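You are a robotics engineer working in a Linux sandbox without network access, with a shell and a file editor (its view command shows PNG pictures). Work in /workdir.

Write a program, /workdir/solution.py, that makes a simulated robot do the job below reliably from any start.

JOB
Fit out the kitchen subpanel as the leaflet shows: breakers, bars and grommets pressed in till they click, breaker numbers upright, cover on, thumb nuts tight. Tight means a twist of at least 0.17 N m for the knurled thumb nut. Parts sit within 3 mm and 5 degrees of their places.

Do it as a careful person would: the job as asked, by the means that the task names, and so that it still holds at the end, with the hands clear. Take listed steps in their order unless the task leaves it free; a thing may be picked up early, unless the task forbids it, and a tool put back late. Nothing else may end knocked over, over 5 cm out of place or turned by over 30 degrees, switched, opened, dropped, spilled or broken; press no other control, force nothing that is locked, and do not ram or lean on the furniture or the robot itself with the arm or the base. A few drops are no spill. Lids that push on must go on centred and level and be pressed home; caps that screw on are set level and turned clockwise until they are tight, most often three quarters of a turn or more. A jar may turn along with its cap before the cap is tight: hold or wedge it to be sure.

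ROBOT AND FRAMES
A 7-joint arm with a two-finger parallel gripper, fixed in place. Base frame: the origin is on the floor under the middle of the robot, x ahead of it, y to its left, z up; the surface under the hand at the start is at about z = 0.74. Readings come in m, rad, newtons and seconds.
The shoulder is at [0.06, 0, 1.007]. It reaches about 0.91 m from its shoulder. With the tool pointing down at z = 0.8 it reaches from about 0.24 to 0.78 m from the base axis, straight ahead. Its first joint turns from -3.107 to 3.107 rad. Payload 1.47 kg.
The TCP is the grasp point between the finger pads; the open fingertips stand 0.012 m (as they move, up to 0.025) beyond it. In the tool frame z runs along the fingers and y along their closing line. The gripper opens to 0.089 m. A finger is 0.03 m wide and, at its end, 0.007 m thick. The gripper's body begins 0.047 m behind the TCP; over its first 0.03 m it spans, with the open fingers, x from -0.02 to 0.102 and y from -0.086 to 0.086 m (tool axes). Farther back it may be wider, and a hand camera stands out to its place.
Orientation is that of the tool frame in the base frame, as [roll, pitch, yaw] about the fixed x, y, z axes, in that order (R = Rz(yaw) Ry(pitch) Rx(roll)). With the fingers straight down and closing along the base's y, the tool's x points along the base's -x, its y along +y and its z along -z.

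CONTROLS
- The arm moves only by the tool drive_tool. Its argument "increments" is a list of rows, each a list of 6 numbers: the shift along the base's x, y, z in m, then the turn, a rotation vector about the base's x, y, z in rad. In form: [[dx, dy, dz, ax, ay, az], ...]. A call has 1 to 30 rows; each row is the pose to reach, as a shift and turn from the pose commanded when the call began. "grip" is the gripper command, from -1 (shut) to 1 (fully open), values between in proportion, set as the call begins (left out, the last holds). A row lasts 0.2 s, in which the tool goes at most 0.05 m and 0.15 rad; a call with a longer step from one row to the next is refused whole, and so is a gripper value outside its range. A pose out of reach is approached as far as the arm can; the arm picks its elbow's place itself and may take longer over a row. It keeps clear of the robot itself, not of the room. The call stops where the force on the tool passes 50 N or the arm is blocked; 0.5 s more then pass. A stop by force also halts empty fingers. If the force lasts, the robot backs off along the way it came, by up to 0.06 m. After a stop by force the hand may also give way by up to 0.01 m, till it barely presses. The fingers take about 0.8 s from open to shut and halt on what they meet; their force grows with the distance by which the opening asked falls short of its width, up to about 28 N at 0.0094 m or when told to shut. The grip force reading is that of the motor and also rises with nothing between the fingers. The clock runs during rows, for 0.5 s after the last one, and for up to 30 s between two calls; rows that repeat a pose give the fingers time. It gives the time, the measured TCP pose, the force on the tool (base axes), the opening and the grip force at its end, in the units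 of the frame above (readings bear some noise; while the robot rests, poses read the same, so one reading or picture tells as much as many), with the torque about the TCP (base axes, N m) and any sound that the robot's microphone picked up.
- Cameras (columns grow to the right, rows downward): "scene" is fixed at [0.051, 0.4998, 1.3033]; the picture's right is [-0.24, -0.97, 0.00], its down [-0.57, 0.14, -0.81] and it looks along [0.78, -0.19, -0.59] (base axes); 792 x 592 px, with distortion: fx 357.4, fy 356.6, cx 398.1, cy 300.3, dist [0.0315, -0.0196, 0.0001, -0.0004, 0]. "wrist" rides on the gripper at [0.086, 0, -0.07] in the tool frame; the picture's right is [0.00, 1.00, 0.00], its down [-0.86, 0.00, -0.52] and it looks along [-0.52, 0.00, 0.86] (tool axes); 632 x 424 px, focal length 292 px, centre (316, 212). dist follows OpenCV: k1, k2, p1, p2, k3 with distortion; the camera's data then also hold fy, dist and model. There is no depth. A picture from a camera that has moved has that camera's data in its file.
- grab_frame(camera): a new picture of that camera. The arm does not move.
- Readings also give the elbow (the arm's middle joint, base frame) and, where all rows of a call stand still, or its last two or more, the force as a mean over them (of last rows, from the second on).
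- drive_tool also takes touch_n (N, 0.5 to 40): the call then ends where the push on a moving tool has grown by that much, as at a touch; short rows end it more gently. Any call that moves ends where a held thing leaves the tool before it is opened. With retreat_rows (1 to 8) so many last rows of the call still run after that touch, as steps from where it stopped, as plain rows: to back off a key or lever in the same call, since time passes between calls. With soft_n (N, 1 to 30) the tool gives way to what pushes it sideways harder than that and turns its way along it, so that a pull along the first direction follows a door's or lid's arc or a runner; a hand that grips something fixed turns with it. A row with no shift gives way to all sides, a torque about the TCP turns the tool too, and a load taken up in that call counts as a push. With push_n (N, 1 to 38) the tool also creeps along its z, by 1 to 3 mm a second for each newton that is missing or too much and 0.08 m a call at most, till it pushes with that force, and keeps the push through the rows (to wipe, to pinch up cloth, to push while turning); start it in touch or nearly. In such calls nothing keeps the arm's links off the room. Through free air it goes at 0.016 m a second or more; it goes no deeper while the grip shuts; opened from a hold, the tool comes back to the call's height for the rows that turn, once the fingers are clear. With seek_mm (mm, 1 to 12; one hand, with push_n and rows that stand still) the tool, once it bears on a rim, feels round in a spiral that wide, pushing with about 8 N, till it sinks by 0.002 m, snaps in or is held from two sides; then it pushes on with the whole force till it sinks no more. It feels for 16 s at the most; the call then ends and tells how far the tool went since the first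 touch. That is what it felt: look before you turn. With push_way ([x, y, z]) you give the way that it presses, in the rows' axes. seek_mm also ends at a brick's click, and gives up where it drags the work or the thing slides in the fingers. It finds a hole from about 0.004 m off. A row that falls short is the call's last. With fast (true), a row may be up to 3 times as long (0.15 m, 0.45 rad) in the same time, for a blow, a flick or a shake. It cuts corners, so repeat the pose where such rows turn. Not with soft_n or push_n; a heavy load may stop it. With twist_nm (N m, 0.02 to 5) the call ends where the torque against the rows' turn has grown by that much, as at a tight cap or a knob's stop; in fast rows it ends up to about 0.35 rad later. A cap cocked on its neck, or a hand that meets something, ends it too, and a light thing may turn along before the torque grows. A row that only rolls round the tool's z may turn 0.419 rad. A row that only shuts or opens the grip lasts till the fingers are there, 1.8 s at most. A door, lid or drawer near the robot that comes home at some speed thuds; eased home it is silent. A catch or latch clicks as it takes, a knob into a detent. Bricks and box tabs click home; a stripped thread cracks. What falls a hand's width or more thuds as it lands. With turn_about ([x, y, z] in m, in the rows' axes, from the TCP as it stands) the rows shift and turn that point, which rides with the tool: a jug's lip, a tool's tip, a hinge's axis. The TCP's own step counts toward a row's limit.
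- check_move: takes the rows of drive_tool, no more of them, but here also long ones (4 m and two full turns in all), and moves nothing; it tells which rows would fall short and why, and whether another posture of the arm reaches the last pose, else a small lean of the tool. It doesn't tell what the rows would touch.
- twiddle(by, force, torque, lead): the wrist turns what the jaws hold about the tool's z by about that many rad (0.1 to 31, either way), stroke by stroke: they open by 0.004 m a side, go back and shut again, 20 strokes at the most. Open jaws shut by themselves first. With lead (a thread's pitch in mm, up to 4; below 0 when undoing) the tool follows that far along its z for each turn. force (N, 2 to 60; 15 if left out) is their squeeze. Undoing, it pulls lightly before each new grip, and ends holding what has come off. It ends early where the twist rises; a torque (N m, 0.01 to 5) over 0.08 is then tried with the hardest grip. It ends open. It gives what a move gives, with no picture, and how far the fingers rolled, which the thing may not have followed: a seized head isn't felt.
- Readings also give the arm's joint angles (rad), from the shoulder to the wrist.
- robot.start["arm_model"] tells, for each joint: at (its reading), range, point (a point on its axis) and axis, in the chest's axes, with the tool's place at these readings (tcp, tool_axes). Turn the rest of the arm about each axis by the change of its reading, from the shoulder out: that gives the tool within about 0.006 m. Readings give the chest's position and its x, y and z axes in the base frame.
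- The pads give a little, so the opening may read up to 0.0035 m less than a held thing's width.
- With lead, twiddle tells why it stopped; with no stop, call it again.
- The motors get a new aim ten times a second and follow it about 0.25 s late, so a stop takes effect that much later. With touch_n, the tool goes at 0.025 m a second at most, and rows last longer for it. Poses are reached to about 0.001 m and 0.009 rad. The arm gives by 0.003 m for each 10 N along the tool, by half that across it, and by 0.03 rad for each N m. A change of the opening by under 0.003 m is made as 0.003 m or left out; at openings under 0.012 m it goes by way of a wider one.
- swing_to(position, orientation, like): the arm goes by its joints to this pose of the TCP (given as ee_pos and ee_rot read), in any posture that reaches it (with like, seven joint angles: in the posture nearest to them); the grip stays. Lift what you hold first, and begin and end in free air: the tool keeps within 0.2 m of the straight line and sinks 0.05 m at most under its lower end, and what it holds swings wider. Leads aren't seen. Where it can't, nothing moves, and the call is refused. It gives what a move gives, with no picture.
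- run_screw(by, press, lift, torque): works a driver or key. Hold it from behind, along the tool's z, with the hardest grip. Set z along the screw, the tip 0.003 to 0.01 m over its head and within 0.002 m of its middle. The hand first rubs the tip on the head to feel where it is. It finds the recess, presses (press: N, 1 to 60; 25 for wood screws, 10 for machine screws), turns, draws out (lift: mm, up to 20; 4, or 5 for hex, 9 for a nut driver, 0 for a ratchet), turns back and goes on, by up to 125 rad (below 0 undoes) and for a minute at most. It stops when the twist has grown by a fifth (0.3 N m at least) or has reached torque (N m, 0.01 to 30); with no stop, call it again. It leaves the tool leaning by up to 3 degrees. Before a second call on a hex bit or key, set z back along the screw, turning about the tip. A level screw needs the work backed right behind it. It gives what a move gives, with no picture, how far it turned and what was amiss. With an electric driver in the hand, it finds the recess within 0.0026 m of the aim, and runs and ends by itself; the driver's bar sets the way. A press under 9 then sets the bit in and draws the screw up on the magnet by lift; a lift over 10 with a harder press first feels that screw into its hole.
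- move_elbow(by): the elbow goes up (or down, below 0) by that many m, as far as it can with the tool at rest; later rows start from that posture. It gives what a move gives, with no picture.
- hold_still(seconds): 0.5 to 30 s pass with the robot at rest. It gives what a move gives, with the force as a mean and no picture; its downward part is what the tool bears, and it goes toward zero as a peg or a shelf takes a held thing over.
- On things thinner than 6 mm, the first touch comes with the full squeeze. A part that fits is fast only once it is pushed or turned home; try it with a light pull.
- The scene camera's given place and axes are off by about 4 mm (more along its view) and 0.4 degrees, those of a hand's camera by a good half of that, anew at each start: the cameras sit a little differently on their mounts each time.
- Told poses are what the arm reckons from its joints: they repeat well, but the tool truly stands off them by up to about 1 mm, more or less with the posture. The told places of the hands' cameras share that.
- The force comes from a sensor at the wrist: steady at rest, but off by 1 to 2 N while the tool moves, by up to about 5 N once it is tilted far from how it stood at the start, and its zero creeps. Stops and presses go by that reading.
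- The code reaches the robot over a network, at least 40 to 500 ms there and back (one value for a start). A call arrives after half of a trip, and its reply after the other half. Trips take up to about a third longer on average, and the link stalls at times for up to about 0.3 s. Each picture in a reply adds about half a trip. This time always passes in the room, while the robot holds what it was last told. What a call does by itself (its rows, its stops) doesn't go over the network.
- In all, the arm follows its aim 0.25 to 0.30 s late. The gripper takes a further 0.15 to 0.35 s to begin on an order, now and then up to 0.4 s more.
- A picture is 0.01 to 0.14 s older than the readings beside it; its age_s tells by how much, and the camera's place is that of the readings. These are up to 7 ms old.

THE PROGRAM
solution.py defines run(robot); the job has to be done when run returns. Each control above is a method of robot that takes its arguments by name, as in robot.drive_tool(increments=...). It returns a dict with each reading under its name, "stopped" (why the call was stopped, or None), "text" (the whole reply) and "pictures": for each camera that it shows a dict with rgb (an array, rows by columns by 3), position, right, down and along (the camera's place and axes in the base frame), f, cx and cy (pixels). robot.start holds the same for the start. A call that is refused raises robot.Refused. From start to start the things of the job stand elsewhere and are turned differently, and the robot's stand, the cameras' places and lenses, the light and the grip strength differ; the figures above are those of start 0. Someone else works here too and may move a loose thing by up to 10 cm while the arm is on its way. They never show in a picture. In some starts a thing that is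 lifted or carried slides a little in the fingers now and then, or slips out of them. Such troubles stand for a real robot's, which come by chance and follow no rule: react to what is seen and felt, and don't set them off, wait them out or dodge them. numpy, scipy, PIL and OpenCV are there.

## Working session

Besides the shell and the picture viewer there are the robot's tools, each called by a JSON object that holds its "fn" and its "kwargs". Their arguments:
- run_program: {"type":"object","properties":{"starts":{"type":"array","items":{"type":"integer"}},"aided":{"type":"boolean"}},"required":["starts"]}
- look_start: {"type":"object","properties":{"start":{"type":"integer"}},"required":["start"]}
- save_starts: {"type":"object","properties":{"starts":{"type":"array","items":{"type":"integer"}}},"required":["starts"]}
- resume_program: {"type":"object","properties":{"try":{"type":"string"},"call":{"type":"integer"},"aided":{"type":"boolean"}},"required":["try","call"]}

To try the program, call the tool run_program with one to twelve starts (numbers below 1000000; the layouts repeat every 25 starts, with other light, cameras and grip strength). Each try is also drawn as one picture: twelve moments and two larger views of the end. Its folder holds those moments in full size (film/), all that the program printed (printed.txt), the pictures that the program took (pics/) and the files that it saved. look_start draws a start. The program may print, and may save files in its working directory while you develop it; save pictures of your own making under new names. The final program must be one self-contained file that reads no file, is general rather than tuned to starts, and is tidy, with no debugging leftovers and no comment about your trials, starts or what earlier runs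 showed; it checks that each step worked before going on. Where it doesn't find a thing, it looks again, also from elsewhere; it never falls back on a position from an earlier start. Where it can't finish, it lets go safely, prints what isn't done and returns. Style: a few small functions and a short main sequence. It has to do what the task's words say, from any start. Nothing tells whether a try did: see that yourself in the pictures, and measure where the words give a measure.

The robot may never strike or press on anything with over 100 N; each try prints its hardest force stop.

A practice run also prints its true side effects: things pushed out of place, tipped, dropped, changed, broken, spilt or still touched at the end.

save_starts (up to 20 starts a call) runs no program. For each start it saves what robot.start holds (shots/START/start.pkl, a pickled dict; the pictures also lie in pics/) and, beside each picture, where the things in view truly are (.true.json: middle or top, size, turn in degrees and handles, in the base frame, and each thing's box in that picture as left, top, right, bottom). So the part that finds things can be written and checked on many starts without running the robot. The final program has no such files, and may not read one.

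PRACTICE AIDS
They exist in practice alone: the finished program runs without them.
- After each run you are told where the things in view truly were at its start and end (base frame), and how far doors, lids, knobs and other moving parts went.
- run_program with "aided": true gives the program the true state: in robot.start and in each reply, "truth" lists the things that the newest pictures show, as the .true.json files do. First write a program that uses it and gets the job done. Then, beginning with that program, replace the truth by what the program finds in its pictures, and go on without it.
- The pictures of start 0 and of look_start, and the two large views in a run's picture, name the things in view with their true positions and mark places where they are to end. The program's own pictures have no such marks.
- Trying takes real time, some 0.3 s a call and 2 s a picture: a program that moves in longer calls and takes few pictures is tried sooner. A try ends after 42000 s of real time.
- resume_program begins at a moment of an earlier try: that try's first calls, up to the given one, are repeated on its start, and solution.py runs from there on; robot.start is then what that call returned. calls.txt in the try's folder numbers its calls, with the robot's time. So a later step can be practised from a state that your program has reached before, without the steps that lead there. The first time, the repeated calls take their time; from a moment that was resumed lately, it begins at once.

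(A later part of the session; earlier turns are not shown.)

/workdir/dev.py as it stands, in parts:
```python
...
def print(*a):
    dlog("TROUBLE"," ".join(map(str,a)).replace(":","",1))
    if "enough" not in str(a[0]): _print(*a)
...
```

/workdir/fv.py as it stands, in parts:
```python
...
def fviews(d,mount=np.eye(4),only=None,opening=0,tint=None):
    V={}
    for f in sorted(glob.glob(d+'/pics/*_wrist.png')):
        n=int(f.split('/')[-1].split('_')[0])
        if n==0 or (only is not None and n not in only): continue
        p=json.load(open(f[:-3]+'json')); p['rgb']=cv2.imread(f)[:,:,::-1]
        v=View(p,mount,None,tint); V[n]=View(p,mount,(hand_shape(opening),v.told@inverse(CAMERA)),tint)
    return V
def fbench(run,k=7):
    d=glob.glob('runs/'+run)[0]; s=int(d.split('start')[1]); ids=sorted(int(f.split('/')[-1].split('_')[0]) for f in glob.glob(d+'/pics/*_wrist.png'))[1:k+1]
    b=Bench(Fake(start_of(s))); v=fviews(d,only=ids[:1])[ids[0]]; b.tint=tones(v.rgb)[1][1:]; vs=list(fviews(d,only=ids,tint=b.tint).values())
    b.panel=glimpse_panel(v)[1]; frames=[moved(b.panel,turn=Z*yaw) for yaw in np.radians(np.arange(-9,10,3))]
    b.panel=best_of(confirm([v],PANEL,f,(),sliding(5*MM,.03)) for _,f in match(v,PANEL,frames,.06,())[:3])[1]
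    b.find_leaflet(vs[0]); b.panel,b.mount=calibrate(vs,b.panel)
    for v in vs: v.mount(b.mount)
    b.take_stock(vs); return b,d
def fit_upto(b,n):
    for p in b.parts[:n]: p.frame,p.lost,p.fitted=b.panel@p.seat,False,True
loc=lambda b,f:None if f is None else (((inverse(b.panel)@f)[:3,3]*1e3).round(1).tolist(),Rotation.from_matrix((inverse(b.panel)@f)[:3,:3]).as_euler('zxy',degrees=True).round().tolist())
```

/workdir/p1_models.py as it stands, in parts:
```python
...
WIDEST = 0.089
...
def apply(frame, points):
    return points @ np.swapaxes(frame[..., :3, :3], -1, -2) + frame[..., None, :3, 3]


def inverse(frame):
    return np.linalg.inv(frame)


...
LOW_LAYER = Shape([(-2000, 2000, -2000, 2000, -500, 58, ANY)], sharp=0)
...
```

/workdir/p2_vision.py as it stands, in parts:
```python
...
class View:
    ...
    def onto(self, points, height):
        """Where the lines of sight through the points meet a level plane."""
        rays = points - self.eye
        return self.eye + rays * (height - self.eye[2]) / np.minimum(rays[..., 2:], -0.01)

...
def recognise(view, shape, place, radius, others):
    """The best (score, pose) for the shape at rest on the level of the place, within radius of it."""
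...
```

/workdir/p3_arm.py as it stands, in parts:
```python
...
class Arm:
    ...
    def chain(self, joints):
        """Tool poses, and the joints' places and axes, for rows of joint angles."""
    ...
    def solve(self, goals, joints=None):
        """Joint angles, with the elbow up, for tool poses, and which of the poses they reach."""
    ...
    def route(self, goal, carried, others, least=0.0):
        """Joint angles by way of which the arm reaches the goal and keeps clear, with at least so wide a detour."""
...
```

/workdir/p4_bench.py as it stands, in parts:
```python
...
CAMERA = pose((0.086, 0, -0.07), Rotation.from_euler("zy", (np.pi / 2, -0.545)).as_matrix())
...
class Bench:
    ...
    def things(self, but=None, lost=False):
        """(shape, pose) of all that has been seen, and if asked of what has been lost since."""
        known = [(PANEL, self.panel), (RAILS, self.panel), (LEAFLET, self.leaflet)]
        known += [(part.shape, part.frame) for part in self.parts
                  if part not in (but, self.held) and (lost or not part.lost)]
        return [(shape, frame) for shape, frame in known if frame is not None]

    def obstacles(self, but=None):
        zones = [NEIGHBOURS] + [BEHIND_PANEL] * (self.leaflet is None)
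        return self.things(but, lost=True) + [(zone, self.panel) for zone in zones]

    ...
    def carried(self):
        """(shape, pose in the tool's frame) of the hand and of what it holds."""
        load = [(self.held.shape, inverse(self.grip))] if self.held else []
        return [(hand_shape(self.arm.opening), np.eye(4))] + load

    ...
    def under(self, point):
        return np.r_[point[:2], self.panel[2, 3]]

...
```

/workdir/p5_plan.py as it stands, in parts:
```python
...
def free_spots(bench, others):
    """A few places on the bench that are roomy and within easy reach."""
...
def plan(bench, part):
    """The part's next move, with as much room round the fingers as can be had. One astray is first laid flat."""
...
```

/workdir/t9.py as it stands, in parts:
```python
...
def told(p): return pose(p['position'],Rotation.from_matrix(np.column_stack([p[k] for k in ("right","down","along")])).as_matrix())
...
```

View /workdir/v/a.png

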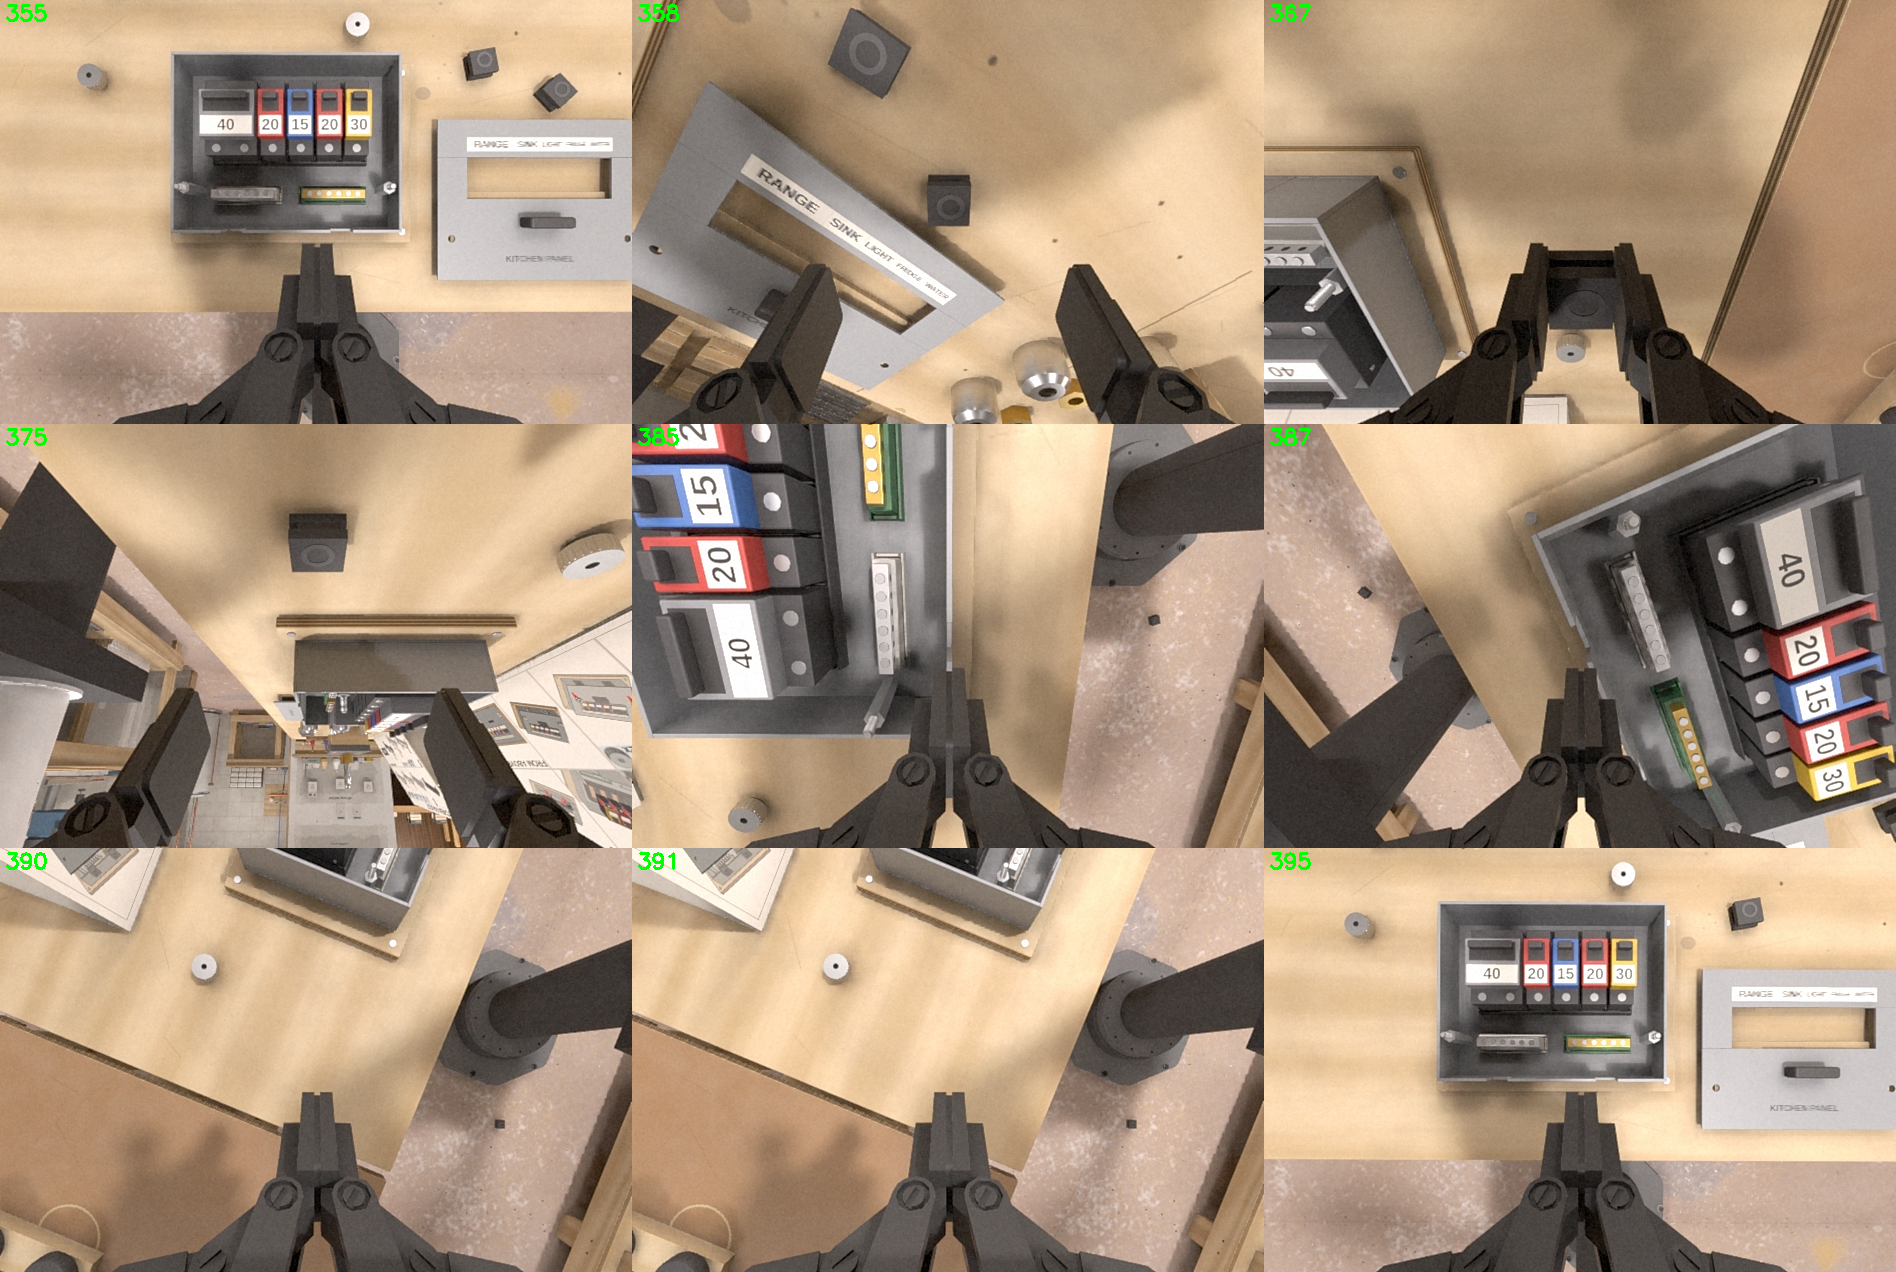

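```bash
cd /workdir; cat p3_arm.py
```

```text
# ---------------------------------------------------------------- moving

MAST = np.array([-0.115, 0.157])  # the upright on the robot's own stand, which the arm keeps away from


def clearance(shape, frames, others):
    """The gap, up to 30 mm, between each of the others and the shape at each of the frames."""
    gaps = np.full((len(others), len(frames)), 30 * MM)
    for row, (other, frame) in zip(gaps, others):
        local = inverse(frame) @ frames
        apart = apply(local, shape.centres)[:, :, None] - other.centres
        outside = norm(np.maximum(np.abs(apart) - other.halves, 0))
        n, a, b = np.nonzero(outside < norm(shape.halves)[:, None] + 30 * MM)
        own = np.swapaxes(local[n, :3, :3], 1, 2)
        crossed = np.cross(own[:, :, None], np.eye(3) + 1e-6).reshape(-1, 9, 3)
        axes = np.hstack([own, own * 0 + np.eye(3), crossed / norm(crossed)[..., None]])
        gap = (np.abs(axes @ apart[n, a, b, :, None]) - np.abs(axes) @ other.halves[b, :, None]
               - np.abs(axes @ local[n, :3, :3]) @ shape.halves[a, :, None])
        np.minimum.at(row, n, gap.max((1, 2)))
    return gaps


class Arm:
    """The robot's kinematics and controls. `tool`, `joints`, `opening` and `holding` are its newest
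    readings, `aim` is the pose commanded and `sounds` what it has heard."""

    def __init__(self, robot):
        self.robot, self.sounds, model = robot, "", robot.start["arm_model"]
        self.note(robot.start)
        self.zero, self.home, self.aim = np.array(model["at"]), self.tool, self.tool
        self.random = np.random.default_rng(0)
        self.limits = np.array(model["range"]) + [0.2, -0.2]
        self.limits[0] = -1.8, 1.8
        self.points = np.add(model["point"], robot.start["chest position"])
        self.axes = model["axis"] / norm(model["axis"])[:, None]
        self.twists = np.zeros((7, 4, 4))
        self.twists[:, :3, :3] = np.cross(np.eye(3), self.axes[:, None])
        self.twists[:, :3, 3] = np.cross(self.points, self.axes)

    def note(self, reply):
        self.tool = pose(reply["ee_pos"], Rotation.from_euler("xyz", reply["ee_rot"]).as_matrix())
        self.joints, self.opening = np.array(reply["joint angles"]), reply["width"]
        self.holding = self.opening > 5 * MM and reply["finger_force"] > 8
        self.sounds += "".join(line for line in reply["text"].splitlines() if line.startswith("heard"))
        return reply

    def call(self, control, **arguments):
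        try:
            return self.note(getattr(self.robot, control)(**arguments))
        except self.robot.Refused as refusal:
            raise Refusal(f"{control} was refused: {refusal}") from None

    def chain(self, joints):
        """Tool poses, and the joints' places and axes, for rows of joint angles."""
        turns = (joints - self.zero)[..., None, None]
        links = np.eye(4) + np.sin(turns) * self.twists + (1 - np.cos(turns)) * (self.twists @ self.twists)
        for j in range(1, 7):
            links[:, j] = links[:, j - 1] @ links[:, j]
        axes = (links[..., :3, :3] @ self.axes[..., None])[..., 0]
        return links[:, 6] @ self.home, apply(links, self.points[:, None])[:, :, 0], axes

    def solve(self, goals, joints=None):
        """Joint angles, with the elbow up, for tool poses, and which of the poses they reach."""
        if joints is None:
            azimuth = np.arctan2(*(goals[:, :3, 3] - self.points[0]).T[1::-1])
            roll = (azimuth - np.arctan2(-goals[:, 0, 1], goals[:, 1, 1])) % (2 * np.pi) - np.pi
            joints = np.c_[azimuth, np.tile([0.1, 0, 1.4, 0, 1.3], (len(goals), 1)), roll]
        for step in range(40):
            tools, points, axes = self.chain(joints)
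            turns = Rotation.from_matrix(goals[:, :3, :3] @ np.swapaxes(tools[:, :3, :3], 1, 2)).as_rotvec()
            errors = np.c_[goals[:, :3, 3] - tools[:, :3, 3], 0.3 * turns]
            rates = np.dstack([np.cross(axes, tools[:, None, :3, 3] - points), 0.3 * axes])
            pull = -0.3 * joints * (np.arange(7) == 2) * (step < 30)
            wanted = np.linalg.solve(np.swapaxes(rates, 1, 2) @ rates + 4e-4 * np.eye(6),
                                     (errors - (pull[:, None] @ rates)[:, 0])[..., None])
            change = pull + (rates @ wanted)[..., 0]
            change /= np.maximum(np.abs(change).max(1, keepdims=True) / 0.3, 1)
            joints = np.clip(joints + change, *self.limits.T)
        unbent = (joints[:, 3] < 0.35) | (joints[:, 5] < 0.2)
        return joints, (norm(errors) < 0.3 * MM) & ~unbent & (self.mast_gap(joints) > 0)

    def mast_gap(self, joints):
        points = self.chain(joints)[1]
        line = np.concatenate([np.linspace(points[:, j], points[:, j + 1], 8) for j in (1, 2, 3)])
        return norm(line[..., :2] - MAST).min(0) - 0.12

    def gaps(self, joints, carried, others):
        """Clearance of the forearm and of the (shape, pose in the tool's frame) pairs it carries."""
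        tools, points, _ = self.chain(joints)
        links = np.tile(np.eye(4), (4, len(joints), 1, 1))
        links[..., :3, 3] = np.linspace(points[:, 5], points[:, 3], 4)
        forearm = clearance(LINK, links.reshape(-1, 4, 4), others).reshape(len(others), 4, -1).min(1)
        return np.min([forearm] + [clearance(shape, tools @ seat, others) for shape, seat in carried], 0)

    def route(self, goal, carried, others, least=0.0):
        """Joint angles by way of which the arm reaches the goal and keeps clear, with at least so wide a detour."""
        def gaps(joints):
            return np.vstack([self.gaps(joints, carried, others), self.mast_gap(joints) + 20 * MM])

        ends = np.array([self.joints, goal])
        needed = np.minimum(20 * MM, gaps(ends).min(1, keepdims=True) - 3 * MM)
        for spread in [spread for spread in (0, 0.05, 0.1, 0.15, 0.2, 0.3, 0.4, 0.5, 0.6) if spread >= least]:
            count = 25 if spread else 1
            detours = self.random.normal(size=(count, 1, 7)) * [0.4, 0.7, 0, 1, 0.5, 1, 0.5] - 0.7 * np.eye(7)[1]
            shares = np.sort(self.random.uniform(0, 1, (count, 2, 1)), 1) * bool(spread)
            vias = np.clip(self.joints + shares * (goal - self.joints) + spread * detours, *self.limits.T)
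            paths = np.hstack([np.tile(ends[0], (count, 1, 1)), vias, np.tile(ends[1], (count, 1, 1))])
            along = np.linspace(paths[:, :-1], paths[:, 1:], 16 if spread else 40, axis=2)
            clear = (gaps(along.reshape(-1, 7)) >= needed).all(0).reshape(count, -1).all(1)
            if clear.any():
                lengths = np.abs(np.diff(paths, axis=1)).max(2).sum(1)
                return paths[np.argmin(lengths + 99 * ~clear), 1 if spread else 3:]
        raise Trouble("there is no clear way for the arm")

    def swing(self, joints):
        """Goes straight through joint space, in pieces that are short enough to be followed.
        Gives the reason if it is stopped."""
        pieces = int(np.abs(joints - self.joints)[:6].max() / 1.3) + 1
        vias = np.linspace(self.joints, joints, pieces + 1)[1:]
        for via, tool in zip(vias, self.chain(vias)[0]):
            euler = Rotation.from_matrix(tool[:3, :3]).as_euler("xyz")
            reply = self.call("swing_to", position=tool[:3, 3].tolist(), orientation=euler.tolist(), like=via.tolist())
            self.aim = self.tool if reply["stopped"] else tool
            if reply["stopped"]:
                return reply["stopped"]

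    def follow(self, path, **options):
        """Drives through the poses, one in each row, and keeps track of the aim."""
        rows = np.array([offset(self.aim, goal) for goal in [self.aim, *path]])
        reply = self.call("drive_tool", increments=rows[1:].tolist(), **options)
        if "measured" in (reply["stopped"] or ""):
            self.aim = self.tool
        elif reply["stopped"] or norm(offset(self.tool, path[-1])[:3]) > 15 * MM:
            line = np.linspace(rows[:-1], rows[1:], 100).reshape(-1, 6)
            reached = line[norm((line - offset(self.aim, self.tool)) * np.repeat([1, 0.02], 3)).argmin()]
            self.aim = moved(self.aim, reached[:3], reached[3:])
        else:
            self.aim = path[-1]
        return reply

    def lower(self, goal, force, slowly=0.0, pace=2 * MM, up=Z, **options):
        """Lines up over the goal and goes down to it, the last stretch at so much a row, or to a touch.
        Gives the height that is left."""
        height = max((self.aim[2, 3] - goal[2, 3]) / up[2], MM)
        over, near = moved(goal, height * up), moved(goal, min(slowly, height) * up)
        path = steps(self.aim, over) + steps(over, near) + steps(near, goal, max(pace, min(slowly, height) / 22))
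        self.follow(path, touch_n=force, **options)
        return (self.tool[2, 3] - goal[2, 3]) / up[2]

    def rise(self, height, **options):
        """Goes straight up, and gives the reason if it is stopped."""
        return self.follow(steps(self.aim, moved(self.aim, height * Z), 0.025), **options)["stopped"]

    def jaws(self, opening):
        self.follow([self.aim], grip=grip_value(opening))


def steps(start, goal, pace=0.04):
    """Poses on the straight way from start to goal, at most `pace` apart."""
    change = offset(start, goal)
    count = int(max(norm(change[:3]) / pace, norm(change[3:]) / 0.12)) + 1
    return [moved(start, row[:3], row[3:]) for row in np.linspace(0, change, count + 1)[1:]]


def grip_value(opening):
    return float(np.clip(2 * opening / WIDEST - 1, -1, 1))
```

```bash
cd /workdir; cat p5_plan.py; cat p7_main.py; cat build.sh; cat dev.py
```

```text
# ---------------------------------------------------------------- choosing grips and places

HOVER, SLACK = 0.08, 13 * MM
LEANS = np.radians([0, 15, -15, 30, -30, 42, -42, 53, -53, 63, -63])
TURNING_LEANS = np.radians([27, 35, 45, 55, 63])
# How far the fingertips may be beside the middle of a block, and beyond it.
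HOLDS = np.array([(0, 10), (7, 10), (-7, 10), (0, 2), (12, 2), (-12, 2), (24, 2), (-24, 2)]) * MM


@dataclass
class Move:
    """A grip (the tool's pose in the part's frame), and the joint angles over it and over the goal.
    The hand comes down along the part's axis `up`."""
    part: Part
    up: np.ndarray
    grip: np.ndarray
    width: float
    cost: float
    start: np.ndarray
    goal: np.ndarray = None
    end: np.ndarray = None
    final: bool = False


def grip_poses(tips, closing, back, width):
    """The tool's poses, with its camera on either side, when `back` points from the tips to the wrist."""
    return [pose(tips + back * reach_of_tips(width), np.column_stack([np.cross(back, y), y, -back]))
            for y in (closing, -closing)]


def headroom(shape, grips, width, up):
    """How far the hand's body stays over the surface that the shape rests on."""
    return (apply(grips, hand_shape(width).corners[8:].reshape(-1, 3)) @ up).min(1) - (shape.bounds @ up).min()


def grips_on(block, closing, up, target, width, overhang):
    """Grips on a block, with their costs, that lean towards the target or else to either side.
    The fingers may stand out by the overhang on the side that is to be turned down."""
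    turning = up @ target == 0
    across = target if turning else np.cross(closing, up)
    for lean, (aside, beyond) in itertools.product(*((TURNING_LEANS, HOLDS[:1]) if turning else (LEANS, HOLDS))):
        back = np.cos(lean) * up + np.sin(lean) * across
        tips = block.mean(0) - beyond * back + aside * across
        for floor, room in ((up, 2.5 * MM), (target, 2.5 * MM - overhang)):
            lowest = tips @ floor - 15 * MM * abs(np.cross(closing, back) @ floor)
            tips = tips + floor * max(0, (block @ floor).min() + room - lowest)
        if turning or abs((tips - block.mean(0)) @ across) < np.ptp(block, axis=0) @ np.abs(across) / 2 - MM:
            for grip in grip_poses(tips, closing, back, width):
                yield grip, 0.0 if turning else abs(lean) + 40 * (abs(aside) + 10 * MM - beyond)


def grips_for(part, up, target):
    """(width, grips, costs) for taking the part from one axis up to another, or the same one. If it is
    only to be shifted, it may be taken askew. A nut is only held if the pads cover the middle of its wheel."""
    nut = part.shape is NUT
    round_ = nut and up[2] != 0
    skews = np.radians([0] if up @ target == 0 else range(-40, 50, 5) if round_ else [0, 15, -15, 30, -30])
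    for (rank, block), axis, skew in itertools.product(enumerate(part.handles), np.eye(3), skews):
        closing, sides = Rotation.from_rotvec(up * skew).apply(axis), block[1] - block[0]
        width = sides @ (axis if round_ else np.abs(closing))
        if axis @ up or axis @ target or width > 0.078 or (not round_ and width < (1 + abs(skew) / 3) * sides @ axis):
            continue
        grips, costs = map(np.array, zip(*grips_on(block, closing, up, target, width, 6 * MM * nut)))
        room = np.minimum(*(headroom(part.shape, grips, width, side) for side in (up, target)))
        costs += 0 if round_ else 60 * part.shape.size * abs(skew)
        if nut:
            fits = apply(inverse(grips), NUT.centres[:1])[:, 0, 2] < reach_of_tips(width) - MM
        else:
            fits = clearance(hand_shape(width + MM), grips, [(part.shape, np.eye(4))])[0] > 0.4 * MM
        if (keep := fits & (room > 8 * MM)).any():
            yield width, grips[keep], costs[keep] + 0.3 * rank + 0.02 / room[keep]


def next_up(up):
    """The axis to turn upward next, on the way to standing upright."""
    return Y if up[2] < 0 else Z


def onward_grips(part, up):
    """The grips that fit an upright part, or turn any other one."""
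    if up[2] > 0:
        grips = np.array(grip_poses(part.tips, Y, Z, part.width))
        return [(part.width, part.shape.twins @ grips[0] if part.shape is NUT else grips, 0)]
    return list(grips_for(part, up, next_up(up)))


def rate(bench, tools, width, others, margin, way=Z):
    """For tool poses: their cost (infinite if out of reach or not clear) and the joint angles over them.
    With no width, the fingers stay shut."""
    wider, widest = (min(width + SLACK, WIDEST), WIDEST) if width else (0, 0)
    raised, gaps = pose(HOVER * way) @ tools, np.full(len(tools), 30 * MM)
    for opening, height in ((wider, 0), (width, 0), (wider, 0.02), (wider, 0.045), (widest, HOVER)):
        if (free := gaps > margin).any():
            here = clearance(hand_shape(opening), pose(height * way) @ tools[free], others)
            gaps[free] = np.minimum(gaps[free], here.min(0))
    costs, joints = np.full(len(tools), np.inf), np.zeros((len(tools), 7))
    free = np.flatnonzero(gaps > margin)
    if len(free):
        low, reached = bench.arm.solve(tools[free])
        joints[free], also = bench.arm.solve(raised[free], low)
        good = reached & also & (np.abs(joints[free] - low).max(1) < 0.6)
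        good &= bench.arm.gaps(low, [], others + [(LOW_LAYER, bench.panel)]).min(0) > 10 * MM
        strain = np.maximum(0.35 - np.minimum(low - bench.arm.limits[:, 0], bench.arm.limits[:, 1] - low), 0).sum(1)
        strain += 3 * np.maximum(0.7 - low[:, 3], 0) + 0.4 * np.abs(low[:, 4])
        strain += sum(1.5 * (np.abs(joints[free] - shunned).max(1) < 0.2) for shunned in bench.shunned)
        costs[free] = np.where(good, strain + 0.012 / (gaps[free] + MM), np.inf)
    return costs, joints


def ease(bench, frames, grips, others, margin):
    """For poses of a part, the cost of the best of the grips on it."""
    costs = np.full(len(frames), np.inf)
    for width, poses, extra in grips if len(frames) else ():
        rates = rate(bench, (frames[:, None] @ poses).reshape(-1, 4, 4), width, others, margin)[0]
        costs = np.minimum(costs, (rates.reshape(len(frames), -1) + extra).min(1))
    return costs


def pickings(bench, part, up, grips, margin):
    """The best few ways to take the part by one of the grips."""
    moves, others = [], bench.obstacles(part)
    if part.astray:
        others.append((BENCH_TOP, moved(bench.panel, (0.5 * MM - margin) * Z)))
    for width, poses, extra in grips:
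        costs, joints = rate(bench, part.frame @ poses, width, others, margin, part.frame[:3, :3] @ up)
        costs += extra + 0.15 * np.abs(joints - bench.arm.joints).max(1)
        moves += [Move(part, up, grip, width, cost, start)
                  for grip, cost, start in zip(poses, costs, joints) if cost < np.inf]
    return sorted(moves, key=lambda move: move.cost)[:4]


def free_spots(bench, others):
    """A few places on the bench that are roomy and within easy reach."""
    xs = np.r_[np.arange(-0.5, -0.43, 0.02), np.arange(-0.3, 0.43, 0.02)]
    places = apply(bench.panel, grid(xs, np.arange(-0.09, 0.25, 0.02), [0]))
    room = np.full(len(places), 0.1)
    for shape, frame in others:
        apart = np.abs(apply(inverse(frame), places + 10 * MM * Z)[:, None] - shape.centres) - shape.halves
        room = np.minimum(room, norm(np.maximum(apart, 0)).min(1))
    distance = norm((places - bench.arm.points[0])[:, :2])
    merit, spots = room - 0.45 * np.maximum(np.abs(distance - 0.5) - 0.1, 0), []
    for _ in range(8):
        spots.append(places[merit.argmax()])
        merit[norm(places - spots[-1]) < 0.06] = -1
    return spots


def find_spot(bench, move, up):
    """Gives the move a goal on the bench, with that axis up, from which the part can be taken on."""
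    part, others = move.part, bench.obstacles(move.part)
    goals = np.array([part.shape.resting(up, place, yaw) for place in free_spots(bench, others)
                      for yaw in np.arange(12) * np.pi / 6])
    for margin in (8 * MM, 4 * MM):
        costs, joints = rate(bench, goals @ move.grip, move.width, others, margin)
        costs[clearance(part.shape, goals, others).min(0) < 2 * margin] = np.inf
        costs += 0.15 * np.abs(joints - move.start).max(1) + norm(goals[:, :3, 3] - part.middle)
        best = np.argsort(costs)[:min(24, np.isfinite(costs).sum())]
        onward = ease(bench, goals[best], onward_grips(part, up), others, margin)
        if np.isfinite(onward).any():
            k = best[np.argmin(costs[best] + onward)]
            move.goal, move.end = goals[k], joints[k]
            return move


def find_seat(bench, move):
    """Gives the move its goal in the panel."""
    goals = bench.panel @ move.part.seat @ move.part.shape.twins
    tools = goals @ move.grip
    joints, good = bench.arm.solve(pose(HOVER * Z) @ tools)
    costs = np.abs(joints[:, 6]) + 0.1 * np.abs(joints - move.start).max(1) + 99 * ~good
    if good.any():
        move.goal, move.end, move.final = goals[costs.argmin()], joints[costs.argmin()], True
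        return move


def plan_shift(bench, part, margin=2 * MM):
    """A move that puts the part, about as it lies, on a better spot."""
    for up in upward(part.frame):
        for move in pickings(bench, part, up, grips_for(part, up, up), margin):
            if find_spot(bench, move, up):
                return move


def plan_onward(bench, part, margin):
    """A move that turns the part upright, or that takes an upright one into the panel."""
    up = upward(part.frame)[0]
    if part.shape is NUT and up[2] < 0:
        frames = part.frame @ NUT.twins
        part.frame = frames[ease(bench, frames, onward_grips(part, up), bench.obstacles(part), margin).argmin()]
    for move in pickings(bench, part, up, onward_grips(part, up), margin):
        if find_seat(bench, move) if up[2] > 0 else find_spot(bench, move, next_up(up)):
            return move


def plan(bench, part):
    """The part's next move, with as much room round the fingers as can be had. One astray is first laid flat."""
    for planner, margin in ((plan_onward, 6), (plan_onward, 3), (plan_shift, 3), (plan_shift, 1.5),
                            (plan_onward, 1), (plan_shift, 0.5)):
        if planner is plan_shift or not (part.astray and len(part.handles)):
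            if move := planner(bench, part, margin * MM):
                return move


def plan_in_place(bench, part):
    """A move that takes hold of a lodged part, to fit it where it is."""
    width, grips, _ = onward_grips(part, Z)[0]
    joints, good = bench.arm.solve(pose(HOVER * Z) @ part.frame @ grips)
    k = np.argmin(np.abs(joints[:, 6]) + 99 * ~good)
    return Move(part, Z, grips[k], width, 0, joints[k], bench.panel @ part.seat, joints[k], final=True)


def plan_room(bench, part):
    """A move that takes a loose neighbour away from the part."""
    others = [other for other in bench.loose_parts() if other is not part and not other.lost]
    for other in sorted(others, key=lambda other: norm(other.middle - part.middle)):
        if norm(other.middle - part.middle) < 0.12 and (move := plan_shift(bench, other)):
            return move
    raise Trouble("there is no way to take it")


def pushing_poses(part, way):
    """Tool poses in which the shut fingertips stand low behind the part, their costs and their gaps to it."""
    corners = apply(part.frame, part.shape.corners).reshape(-1, 3)
    options = grid(np.arange(4) * np.pi / 2, np.radians([0, 20, 35, 50]), np.arange(8) * np.pi / 4,
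                   np.array([10, 22, 34]) * MM, [3 * MM, min(15 * MM, np.ptp(corners[:, 2]) - 3 * MM)])
    rolls, leans, _, gaps, heights = options.T
    tools = np.array([pose(turn=lean * pose(turn=Z * side)[:3, 0]) @ pointing_down(np.arctan2(way[1], way[0]) + roll, 0)
                      for roll, lean, side in options[:, :3]])
    tips = part.middle + (((corners - part.middle) @ way).min() - gaps[:, None]) * way
    tools[:, :3, 3] = tips - reach_of_tips(0) * tools[:, :3, 2]
    tools[:, 2, 3] += corners[:, 2].min() + heights - apply(tools, hand_shape(0).corners.reshape(-1, 3))[..., 2].min(1)
    return tools, leans + np.abs(np.cos(rolls)) / 2 + 80 * heights, gaps - 10 * MM


def plan_push(bench, part):
    """(joint angles, tool pose, stroke) to push a part that cannot be taken to where it can, or None."""
    others, up = bench.obstacles(part), upward(part.frame)[0]
    strokes = np.array([length * (bench.panel @ pose(turn=Z * angle))[:3, 0]
                        for length, angle in grid([0.03, 0.06, 0.11, 0.18], np.arange(12) * np.pi / 6)])
    slid = np.array([[moved(part.frame, share * stroke + MM * Z) for stroke in strokes]
                     for share in np.linspace(0.15, 1, 7)])
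    clear = (clearance(part.shape, slid.reshape(-1, 4, 4), others).min(0).reshape(7, -1) > 0).all(0)
    clear &= apply(inverse(bench.panel), part.middle + strokes)[:, 1] > -0.13
    grips = [(width, poses[::5], costs[::5]) for width, poses, costs in grips_for(part, up, up)]
    costs = ease(bench, slid[-1, clear], grips, others, 3 * MM) + 30 * norm(strokes[clear])
    for stroke in strokes[clear][np.argsort(costs)][:np.isfinite(costs).sum()]:
        way = stroke / norm(stroke)
        tools, costs, idle = pushing_poses(part, way)
        strokes, ends = stroke + idle[:, None] * way, tools.copy()
        ends[:, :3, 3] += strokes
        start, joints = rate(bench, tools, 0, bench.obstacles(), 2 * MM)
        costs += start + rate(bench, ends, 0, others, 2 * MM)[0]
        if np.isfinite(costs).any():
            return joints[costs.argmin()], tools[costs.argmin()], strokes[costs.argmin()]


def withdraw(bench):
    """Rests what is still in the fingers on whatever lies under it, and lifts the empty hand away."""
    if bench.held:
        bench.arm.lower(moved(bench.arm.aim, -0.3 * Z), 3)
        let_go(bench, bench.arm.tool @ inverse(bench.grip), SLACK)
    bench.arm.rise(0.03)


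def run(robot):
    bench = Bench(robot)
    try:
        bench.get_bearings()
        for part in bench.parts:
            install(bench, part)
    except Trouble as trouble:
        print(f"Stopping: {trouble}. Not done: {', '.join(part.name for part in bench.loose_parts()) or 'nothing'}.")
        with contextlib.suppress(Trouble):
            withdraw(bench)
if [ "$1" = final ]; then cat p[1-9]_*.py > solution.py; else cat p[1-9]_*.py dev.py ${1:-x_job.py} > solution.py; fi; python3 -m py_compile solution.py


# ---- DEV ONLY
import pickle, time as _time
KN={'stopped','text','clock','ee_pos','ee_rot','force','moment','width','finger_force','joint angles','elbow',"joints allow a turn about the tool's z of",'chest position','chest axes','truth','pictures','taken','stops so far','mean force'}
LOG=[]; LINES=[]; KEYS=set()
def dlog(*a):
    LINES.append(' '.join(str(x) for x in a))
class Spy:
    def __init__(s,r): s.r=r; s.start=r.start; s.Refused=r.Refused; s.n=0; s.last=r.start
    def __getattr__(s,name):
        def call(**k):
            s.n+=1
            a={x:(np.round(np.array(y[-1])*1e3,1).tolist(),len(y)) if x=='increments' else np.round(y,2).tolist() for x,y in k.items() if x not in('orientation','position','camera')}
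            try: R=getattr(s.r,name)(**k)
            except s.Refused as e: dlog(s.n,name,a,k.get('position'),'REFUSED',e); raise
            if name=='grab_frame':
                dlog(s.n,'pic'); LOG.append(('pic',s.n,{x:y for x,y in R['pictures'][k['camera']].items() if x!='rgb'},{x:s.last[x] for x in('ee_pos','ee_rot','width')},R.get('truth')))
            else:
                s.last=R; ex=[l for l in R['text'].split('\n') if l.split(':')[0] not in KN and l.strip() and l!=R['stopped']]
                dq=round(float(np.abs(np.array(R['joint angles'])-k['like']).max()),2) if 'like' in k else ''
                dlog(s.n,name,a,'t',R['clock'],R['ee_pos'],'F',R['force'],'M',R['moment'],'w',R['width'],R['finger_force'],dq,R['stopped'] or '',[e for e in ex if not e.startswith('stopped in')] or '')
            return R
        return call
def _trace(cls,name,show):
    f=cls[name] if isinstance(cls,dict) else getattr(cls,name)
    def g(*a,**k):
        t=_time.process_time(); r=f(*a,**k); x=show(a,r)
        if x: dlog(f'   [{name} {_time.process_time()-t:.1f}s]',x)
        return r
    cls.__setitem__(name,g) if isinstance(cls,dict) else setattr(cls,name,g)
def _fr(f): return None if f is None else ((f[:3,3]*1e3).round(1).tolist(),Rotation.from_matrix(f[:3,:3]).as_euler('zxy',degrees=True).round(1).tolist())
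_trace(Bench,'search',lambda a,r:(a[1].name,_fr(None if a[1].lost else inverse(a[0].panel)@a[1].frame)))
_trace(globals(),'calibrate',lambda a,r:(_fr(r[0]),(offset(np.eye(4),r[1])*1e3).round(2).tolist()))
_trace(globals(),'recognise',lambda a,r:f'{r[0]:.2f}' if r[0]>.4 else '')
_trace(Arm,'route',lambda a,r:'detour' if len(r)>1 else '')
def _finish():
    open('log.txt','w').write('\n'.join(LINES)+'\n'); pickle.dump(LOG,open('log.pkl','wb'))
_trace(globals(),'sight',lambda a,r:(a[1].name,_fr(inverse(a[0].panel)@a[1].frame)))
def _state(b,tag='state'): LOG.append((tag,b.panel,b.mount,b.leaflet,[p.frame for p in b.parts],b.robot.n,b.held and b.parts.index(b.held),b.grip))
_trace(globals(),'gauge',lambda a,r:_state(a[0],'gauge'))
_trace(globals(),'pick',lambda a,r:_state(a[0],'pick'))
_trace(Bench,'search_astray',lambda a,r:not a[1].lost and (a[1].name,a[2].compared,a[1].astray,_fr(inverse(a[0].panel)@a[1].frame)))
_trace(globals(),'recognise_astray',lambda a,r:len(a[0])>1 and f'{r[0]:.2f}')
_trace(Bench,'search_seat',lambda a,r:(_state(a[0],'seat'),r,r and _fr(inverse(a[0].panel@a[1].seat)@a[1].frame))[1:])
_trace(Bench,'compare_panel',lambda a,r:_state(a[0],'compare'))
_trace(Bench,'record_panel',lambda a,r:_state(a[0],'record'))
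def _before(name,show):
    f=globals()[name]
    def g(*a,**k):
        dlog(*show(*a)); return f(*a,**k)
    globals()[name]=g
_before('handle',lambda b,m:('MOVE',m.part.name,round(m.width*1e3),round(m.cost,1),m.final,'tilt',round(np.degrees(np.arcsin((m.part.frame@m.grip)[2,0]))),'astray'*int(m.part.astray)))
_before('fit_in_place',lambda b,m:('MOVE in place',m.part.name))
_before('push',lambda b,p,s,t,k:('PUSH',p.name,k.round(3)))
_before('let_go',lambda b,f,s:('   seated' if s<SLACK else '   down',(offset(f@b.grip,b.arm.tool)*1e3).round(1)))
_lower=Arm.lower
def _low(s,*a,**k):
    r=_lower(s,*a,**k); dlog('   left',round(r*1e3,1)); return r
Arm.lower=_low
_print=print
def print(*a):
    dlog("TROUBLE"," ".join(map(str,a)).replace(":","",1))
    if "enough" not in str(a[0]): _print(*a)
_gauge=gauge
def gauge(b):
    g=b.grip; v=_gauge(b); dlog('   gauge',(offset(inverse(g),inverse(b.grip))*1e3).round(1)); return v
```

```bash
cd /workdir; export OMP_NUM_THREADS=1 OPENBLAS_NUM_THREADS=1; cat lib.py; cat rg.py; grep -n "BENCH_TOP\|LOW_LAYER\|NEIGHBOURS\|BEHIND_PANEL\|RAILS" p1_models.py p2_vision.py; sed -n '/^def parts_in_order/,$p' p1_models.py
```

```text
import pickle,glob,time,sys,json,os
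exec(''.join(open(f).read() for f in sorted(glob.glob('p[1-9]_*.py'))))
class Fake:
    class Refused(Exception): pass
    def __init__(s,st): s.start=st
def start_of(s): return pickle.load(open(f'shots/{s%25}/start.pkl','rb'))
def truth(s):
    T={}
    for f in glob.glob(f'shots/{s%25}/pics/*.true.json'):
        J=json.load(open(f))
        for t in (J if isinstance(J,list) else J['things']): T[t['name'],tuple(t['centre'])]=t
    return list(T.values())
def toolpose(r): return pose(r['ee_pos'],Rotation.from_euler('xyz',r['ee_rot']).as_matrix())
def run_views(d,mount=np.eye(4),only=None):
    L=pickle.load(open(d+'/log.pkl','rb')); F=sorted(glob.glob(d+'/pics/*_wrist.png'),key=lambda f:int(f.split('/')[-1].split('_')[0]))[1:]; V={}
    P=[l for l in L if l[0]=='pic']
    tint=tones(np.float32(cv2.imread(F[0])[:,:,::-1]))[1][1:]
    for l,f in zip(P,F[-len(P):] if len(F)>len(P) else F):
        if only is not None and l[1] not in only: continue
        p=dict(l[2]); p['rgb']=cv2.imread(f)[:,:,::-1]; V[l[1]]=View(p,mount,(hand_shape(l[3]['width']),toolpose(l[3])),tint)
    return V,L
def bgr(v,k=1,g=.8): return cv2.resize(np.uint8(255*(v.rgb/255)**g)[:,:,::-1],None,fx=k,fy=k,interpolation=cv2.INTER_CUBIC)
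def draw(im,v,shape,frame,others=(),k=1,col=(0,255,0)):
    for p in visible_edges(v,shape,frame,others)[1]: cv2.circle(im,tuple(np.int32(((p+.5)*k-.5)*8)),4,col,-1,shift=3)
def sheet(o,n=10,f='v/a.png'):
    o=o+[o[0]*0]*(-len(o)%n); cv2.imwrite(f,np.vstack([np.hstack(o[i:i+n]) for i in range(0,len(o),n)]))
def crop(v,sh,fr,txt,c,size=190,oth=(),dr=True):
    px=v.project(np.array(c)); r=int(sh.size*.62*v.focal/((c-v.eye)@v.camera[:3,2]))+3; k=size/(2*r)
    M=np.array([[k,0,size/2-k*px[0]],[0,k,size/2-k*px[1]]]); im=cv2.warpAffine(bgr(v,g=.7),M,(size,size),flags=cv2.INTER_CUBIC)
    if fr is not None and dr:
        for p in visible_edges(v,sh,fr,oth)[1]: cv2.circle(im,tuple(np.int32((M@np.r_[p,1])*8)),5,(0,255,0),-1,shift=3)
    cv2.putText(im,txt,(2,12),0,.42,(0,0,0),3);cv2.putText(im,txt,(2,12),0,.42,(255,255,255),1); return im
def key(p): return {'left':p.name.split()[1] if ' ' in p.name else '','right':p.name.split()[-1 if 'red' not in p.name else 1] if ' ' in p.name else ''}.get(p.name.split()[0],p.name.split()[0]).replace('nut','thumb').replace('cover','panel cover')
# generator-like placements: rg.py a b rmin   (or  rg.py s1,s2 - rmin)
from rp import *
from collections import Counter
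P={}
for s,(panel,leaf,fr) in S.items():
    for i,(q,f) in enumerate(zip(parts_in_order(),fr)):
        if f is not None: q.frame=f; P.setdefault(i,[]).append((apply(inverse(panel),q.middle[None])[0,:2],upward(f)[0]))
GR={0:[0,1,2,3],1:[0,1,2,3],2:[1,2,3],3:[0,1,2,3],4:[4],5:[5,6],6:[5,6],7:[7,8],8:[7,8],10:[10,11],11:[10,11]}
def gcase(seed,rmin):
    rng=np.random.default_rng(seed); n=0
    while True:
        n+=1; s=int(rng.integers(25)); panel,leaf,fr=S[s]; p2,l2,_=S[int(rng.integers(25))]; leaf=panel@inverse(p2)@l2
        i=int(rng.choice(list(GR))); pts=P[rng.choice(GR[i])]; xy=pts[rng.integers(len(pts))][0]+rng.normal(size=2)*.025
        place=apply(panel,np.r_[xy,0][None])[0]; r=norm(place[:2]-[.06,0])
        if not rmin<r<.86 or xy[0]<-.375 or xy[1]>.3 or xy[1]<-.19: continue
        b=Bench(Fake(start_of(s))); b.panel,b.leaflet=panel,leaf; p=b.parts[i]
        p.frame=p.shape.resting(P[i][rng.integers(len(P[i]))][1],place,rng.uniform(0,7)); p.lost=False
        if clearance(p.shape,p.frame[None],[(LEAFLET,leaf)]).min()<.022 or clearance(p.shape,p.frame[None],[(PANEL,panel),(RAILS,panel),(NEIGHBOURS,panel)]).min()<.004: continue
        for k,(q,f) in enumerate(zip(b.parts,fr)):
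            if k<i: q.frame,q.fitted,q.lost=panel@q.seat,True,False
            elif k>i:
                bad=f is None or clearance(q.shape,f[None],[(p.shape,p.frame),(LEAFLET,leaf)]).min()<.022
                q.frame,q.lost=(None,True) if bad else (f,False)
        return b,p,s,n
if __name__=='__main__':
    C=Counter(); t=time.time(); N=0
    for seed in (range(int(sys.argv[1]),int(sys.argv[2])) if sys.argv[2]!='-' else map(int,sys.argv[1].split(','))):
        b,p,s,n=gcase(seed,float(sys.argv[3])); N+=n; m=apply(inverse(b.panel),p.middle[None])[0]; r=norm((p.middle-b.arm.points[0])[:2]); up=upward(p.frame)[0]
        lf=apply(inverse(b.leaflet),p.middle[None])[0]; yaw=loc=np.degrees(np.arctan2(*(p.frame[1::-1,1]))-np.arctan2(p.middle[1],p.middle[0]-.06))
        txt=chain(b,p); C[txt]+=1
        if '!' in txt: print(seed,s,p.name,up.astype(int),(m[:2]*1e3).round(),f'r{r:.2f} yaw{(yaw+90)%180-90:.0f} lf',(lf[:2]*1e3).round(),txt,flush=True)
    print(C.most_common(),'draws',N,f'{time.time()-t:.0f}s')
p1_models.py:175:RAILS = Shape([(185, 201, -136, 26, 0, 12, WOOD), (375, 391, -136, 26, 0, 12, WOOD), (200, 376, -66, -44, 0, 6, WOOD)],
p1_models.py:181:NEIGHBOURS = Shape([(475, 1200, -125, 35, 0, 45, ANY), (555, 1200, -140, 170, 0, 45, ANY),
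p1_models.py:184:BEHIND_PANEL = Shape([(-300, 300, 140, 450, 0, 180, ANY), (-300, 300, 200, 450, 180, 280, ANY)], sharp=0)
p1_models.py:185:BENCH_TOP = Shape([(-2000, 2000, -2000, 2000, -500, 0, ANY)], sharp=0)
p1_models.py:186:LOW_LAYER = Shape([(-2000, 2000, -2000, 2000, -500, 58, ANY)], sharp=0)
def parts_in_order():
    """What the leaflet shows, step by step. The panel's x is to the right, its y to the back."""
    breakers = [Part(f"{name} breaker", breaker_shape(colour, half - 0.3), (x, 25, 22), (0, 0, 41), 45,
                     [(-half, half, -37.5, 37.5, 0, 38), (-half, half, -22.5, 7.5, 0, 53.2),
                      (-half, half, -22.5, 22.5, 38, 53)], 10, 4)
                for name, colour, half, x in (("grey", GREY, 26, -56), ("left red", RED, 12, -14),
                                              ("blue", BLUE, 12, 14), ("right red", RED, 12, 42),
                                              ("yellow", YELLOW, 12, 70))]
    bars = [Part(f"{name} bar", bar_shape(colour, metal), (x, -50, 15), (0, 0, 12), 14,
                 [(-35, 35, -7, 7, 0, 20), (-33, 33, -5, 5, 0, 30)], 9, 5.5)
            for name, colour, metal, x in (("white", PALE, GREY, -48), ("green", GREEN, YELLOW, 48))]
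    sides = (("left", -1), ("right", 1))
    grommets = [Part(f"{name} grommet", GROMMET, (55 * s, -88.5, 34), (0, 0, 12), 16.4,
                     [(-15, 15, -8.2, 8.2, 0, 28)], 24, 8) for name, s in sides]
    cover = Part("cover", COVER, (0, 0, 62), (0, -26, 6), 12, [], 15, 4)
    nuts = [Part(f"{name} nut", NUT, (102 * s, -45, 64), (0, 0, 4), 27, [(-13.5, 13.5, -13.5, 13.5, 0, 16)], 13, 11)
            for name, s in sides]
    return breakers + bars + grommets + [cover] + nuts
```

```bash
cd /workdir; export OMP_NUM_THREADS=1 OPENBLAS_NUM_THREADS=1; cat > t44.py <<'E'
from fv import *
b,d=fbench('023_start229'); fit_upto(b,7); I=inverse(b.panel)
print(b.panel[:3,3],[ (p.name,loc(b,p.frame)) for p in b.parts[7:]])
V=fviews(d,b.mount,only=[355,367,375,385,432,441,474,482,491,494,502,510,517],opening=WIDEST,tint=b.tint)
# bench edge from picture 355
v=V[355]; 
for px in ((100,311),(550,311)):
    ray=v.camera[:3,:3]@np.array([(px[0]-316)/292,(px[1]-212)/292,1]); print('edge',apply(I,v.onto(v.eye+ray,b.panel[2,3])[None]))
v=V[375]; tool=v.told@inverse(CAMERA); q,ok=b.arm.solve(tool[None]); b.arm.joints=q[0]; b.arm.tool=tool; print(q,ok,loc(b,tool))
p=b.parts[7]; s,f=recognise(v,p.shape,b.under(tool[:3,3]),.02,b.things(p)); print(s,loc(b,f)); p.frame=f; p.lost=False
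m=plan(b,p); print(loc(b,m.goal),m.start,m.end,m.width)
b.held,b.grip=p,m.grip; b.arm.opening=m.width; b.arm.joints=m.start
r=b.arm.route(m.end,b.carried(),b.obstacles()+[(LOW_LAYER,b.panel)]); path=np.vstack([m.start,r])
for a,c in zip(path,path[1:]):
    T=b.arm.chain(np.linspace(a,c,11))[0]; print((apply(I,T[:,:3,3])*1e3).round())
print([ (apply(I,s[None])[0]*1e3).round() for s in free_spots(b,b.obstacles(p))])
E
python3 t44.py; sed -n 330,338p runs/023_start229/calls.txt
```

```text
[0.59014184 0.10536377 0.74022477] [('left grommet', ([301.0, 61.1, 8.1], [90.0, -45.0, 90.0])), ('right grommet', ([225.9, 91.3, 8.0], [-89.0, -79.0, -91.0])), ('cover', ([288.1, -54.7, 12.0], [-0.0, -0.0, 0.0])), ('left nut', ([-231.5, 87.8, -0.1], [180.0, -0.0, -0.0])), ('right nut', ([77.3, 147.2, -0.1], [-168.0, -0.0, -0.0]))]
edge [[-0.23011349 -0.18821584  0.00031166]]
edge [[ 0.31152395 -0.18827788  0.00031606]]
[[ 8.31253206e-01  9.27433500e-01 -7.51142070e-05  1.01499268e+00
  -3.97193087e-01  1.66581691e+00 -6.80944942e-01]] [ True] ([-255.0, -68.8, 112.1], [0.0, 0.0, 145.0])
0.747136483564824 ([-225.6, -68.6, 8.5], [-90.0, 0.0, -90.0])
([-300.0, -90.0, 0.0], [-30.0, -0.0, -0.0]) [ 8.31239826e-01  9.30394349e-01 -1.91641987e-05  1.01190022e+00
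 -3.99296926e-01  1.66798266e+00 -6.82633924e-01] [ 4.13586870e-01  1.14279470e+00  3.16134793e-05  7.96330169e-01
  7.49033842e-01  1.81900775e+00 -2.25307920e+00] 0.03
[[-255.  -68.  112.]
 [-256.  -68.  114.]
 [-257.  -67.  116.]
 [-258.  -66.  118.]
 [-259.  -65.  120.]
 [-261.  -64.  123.]
 [-262.  -63.  125.]
 [-264.  -62.  128.]
 [-265.  -61.  131.]
 [-267.  -60.  135.]
 [-269.  -58.  138.]]
[[-269.  -58.  138.]
 [-269.  -61.  134.]
 [-270.  -63.  131.]
 [-271.  -64.  128.]
 [-273.  -66.  126.]
 [-275.  -66.  125.]
 [-277.  -67.  125.]
 [-279.  -67.  126.]
 [-281.  -66.  127.]
 [-283.  -65.  129.]
 [-286.  -63.  131.]]
[[-286.  -63.  131.]
 [-286.  -65.  128.]
 [-286.  -66.  125.]
 [-287.  -68.  122.]
 [-287.  -69.  119.]
 [-287.  -69.  117.]
 [-288.  -70.  115.]
 [-288.  -70.  113.]
 [-288.  -70.  111.]
 [-288.  -70.  110.]
 [-288.  -70.  109.]]
[array([-300.,  -90.,    0.]), array([-240.,  -90.,   -0.]), array([-260.,  -30.,    0.]), array([-200.,  -30.,   -0.]), array([-440.,  -90.,    0.]), array([340., 130.,   0.]), array([-180.,  -90.,    0.]), array([-440.,  -30.,    0.])]
330 678.6 s grab_frame
331 683.4 s drive_tool
332 684.9 s drive_tool
333 686.5 s drive_tool
334 688.5 s swing_to
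335 689.7 s drive_tool
336 690.6 s drive_tool
337 693.4 s swing_to
338 696.2 s swing_to
```

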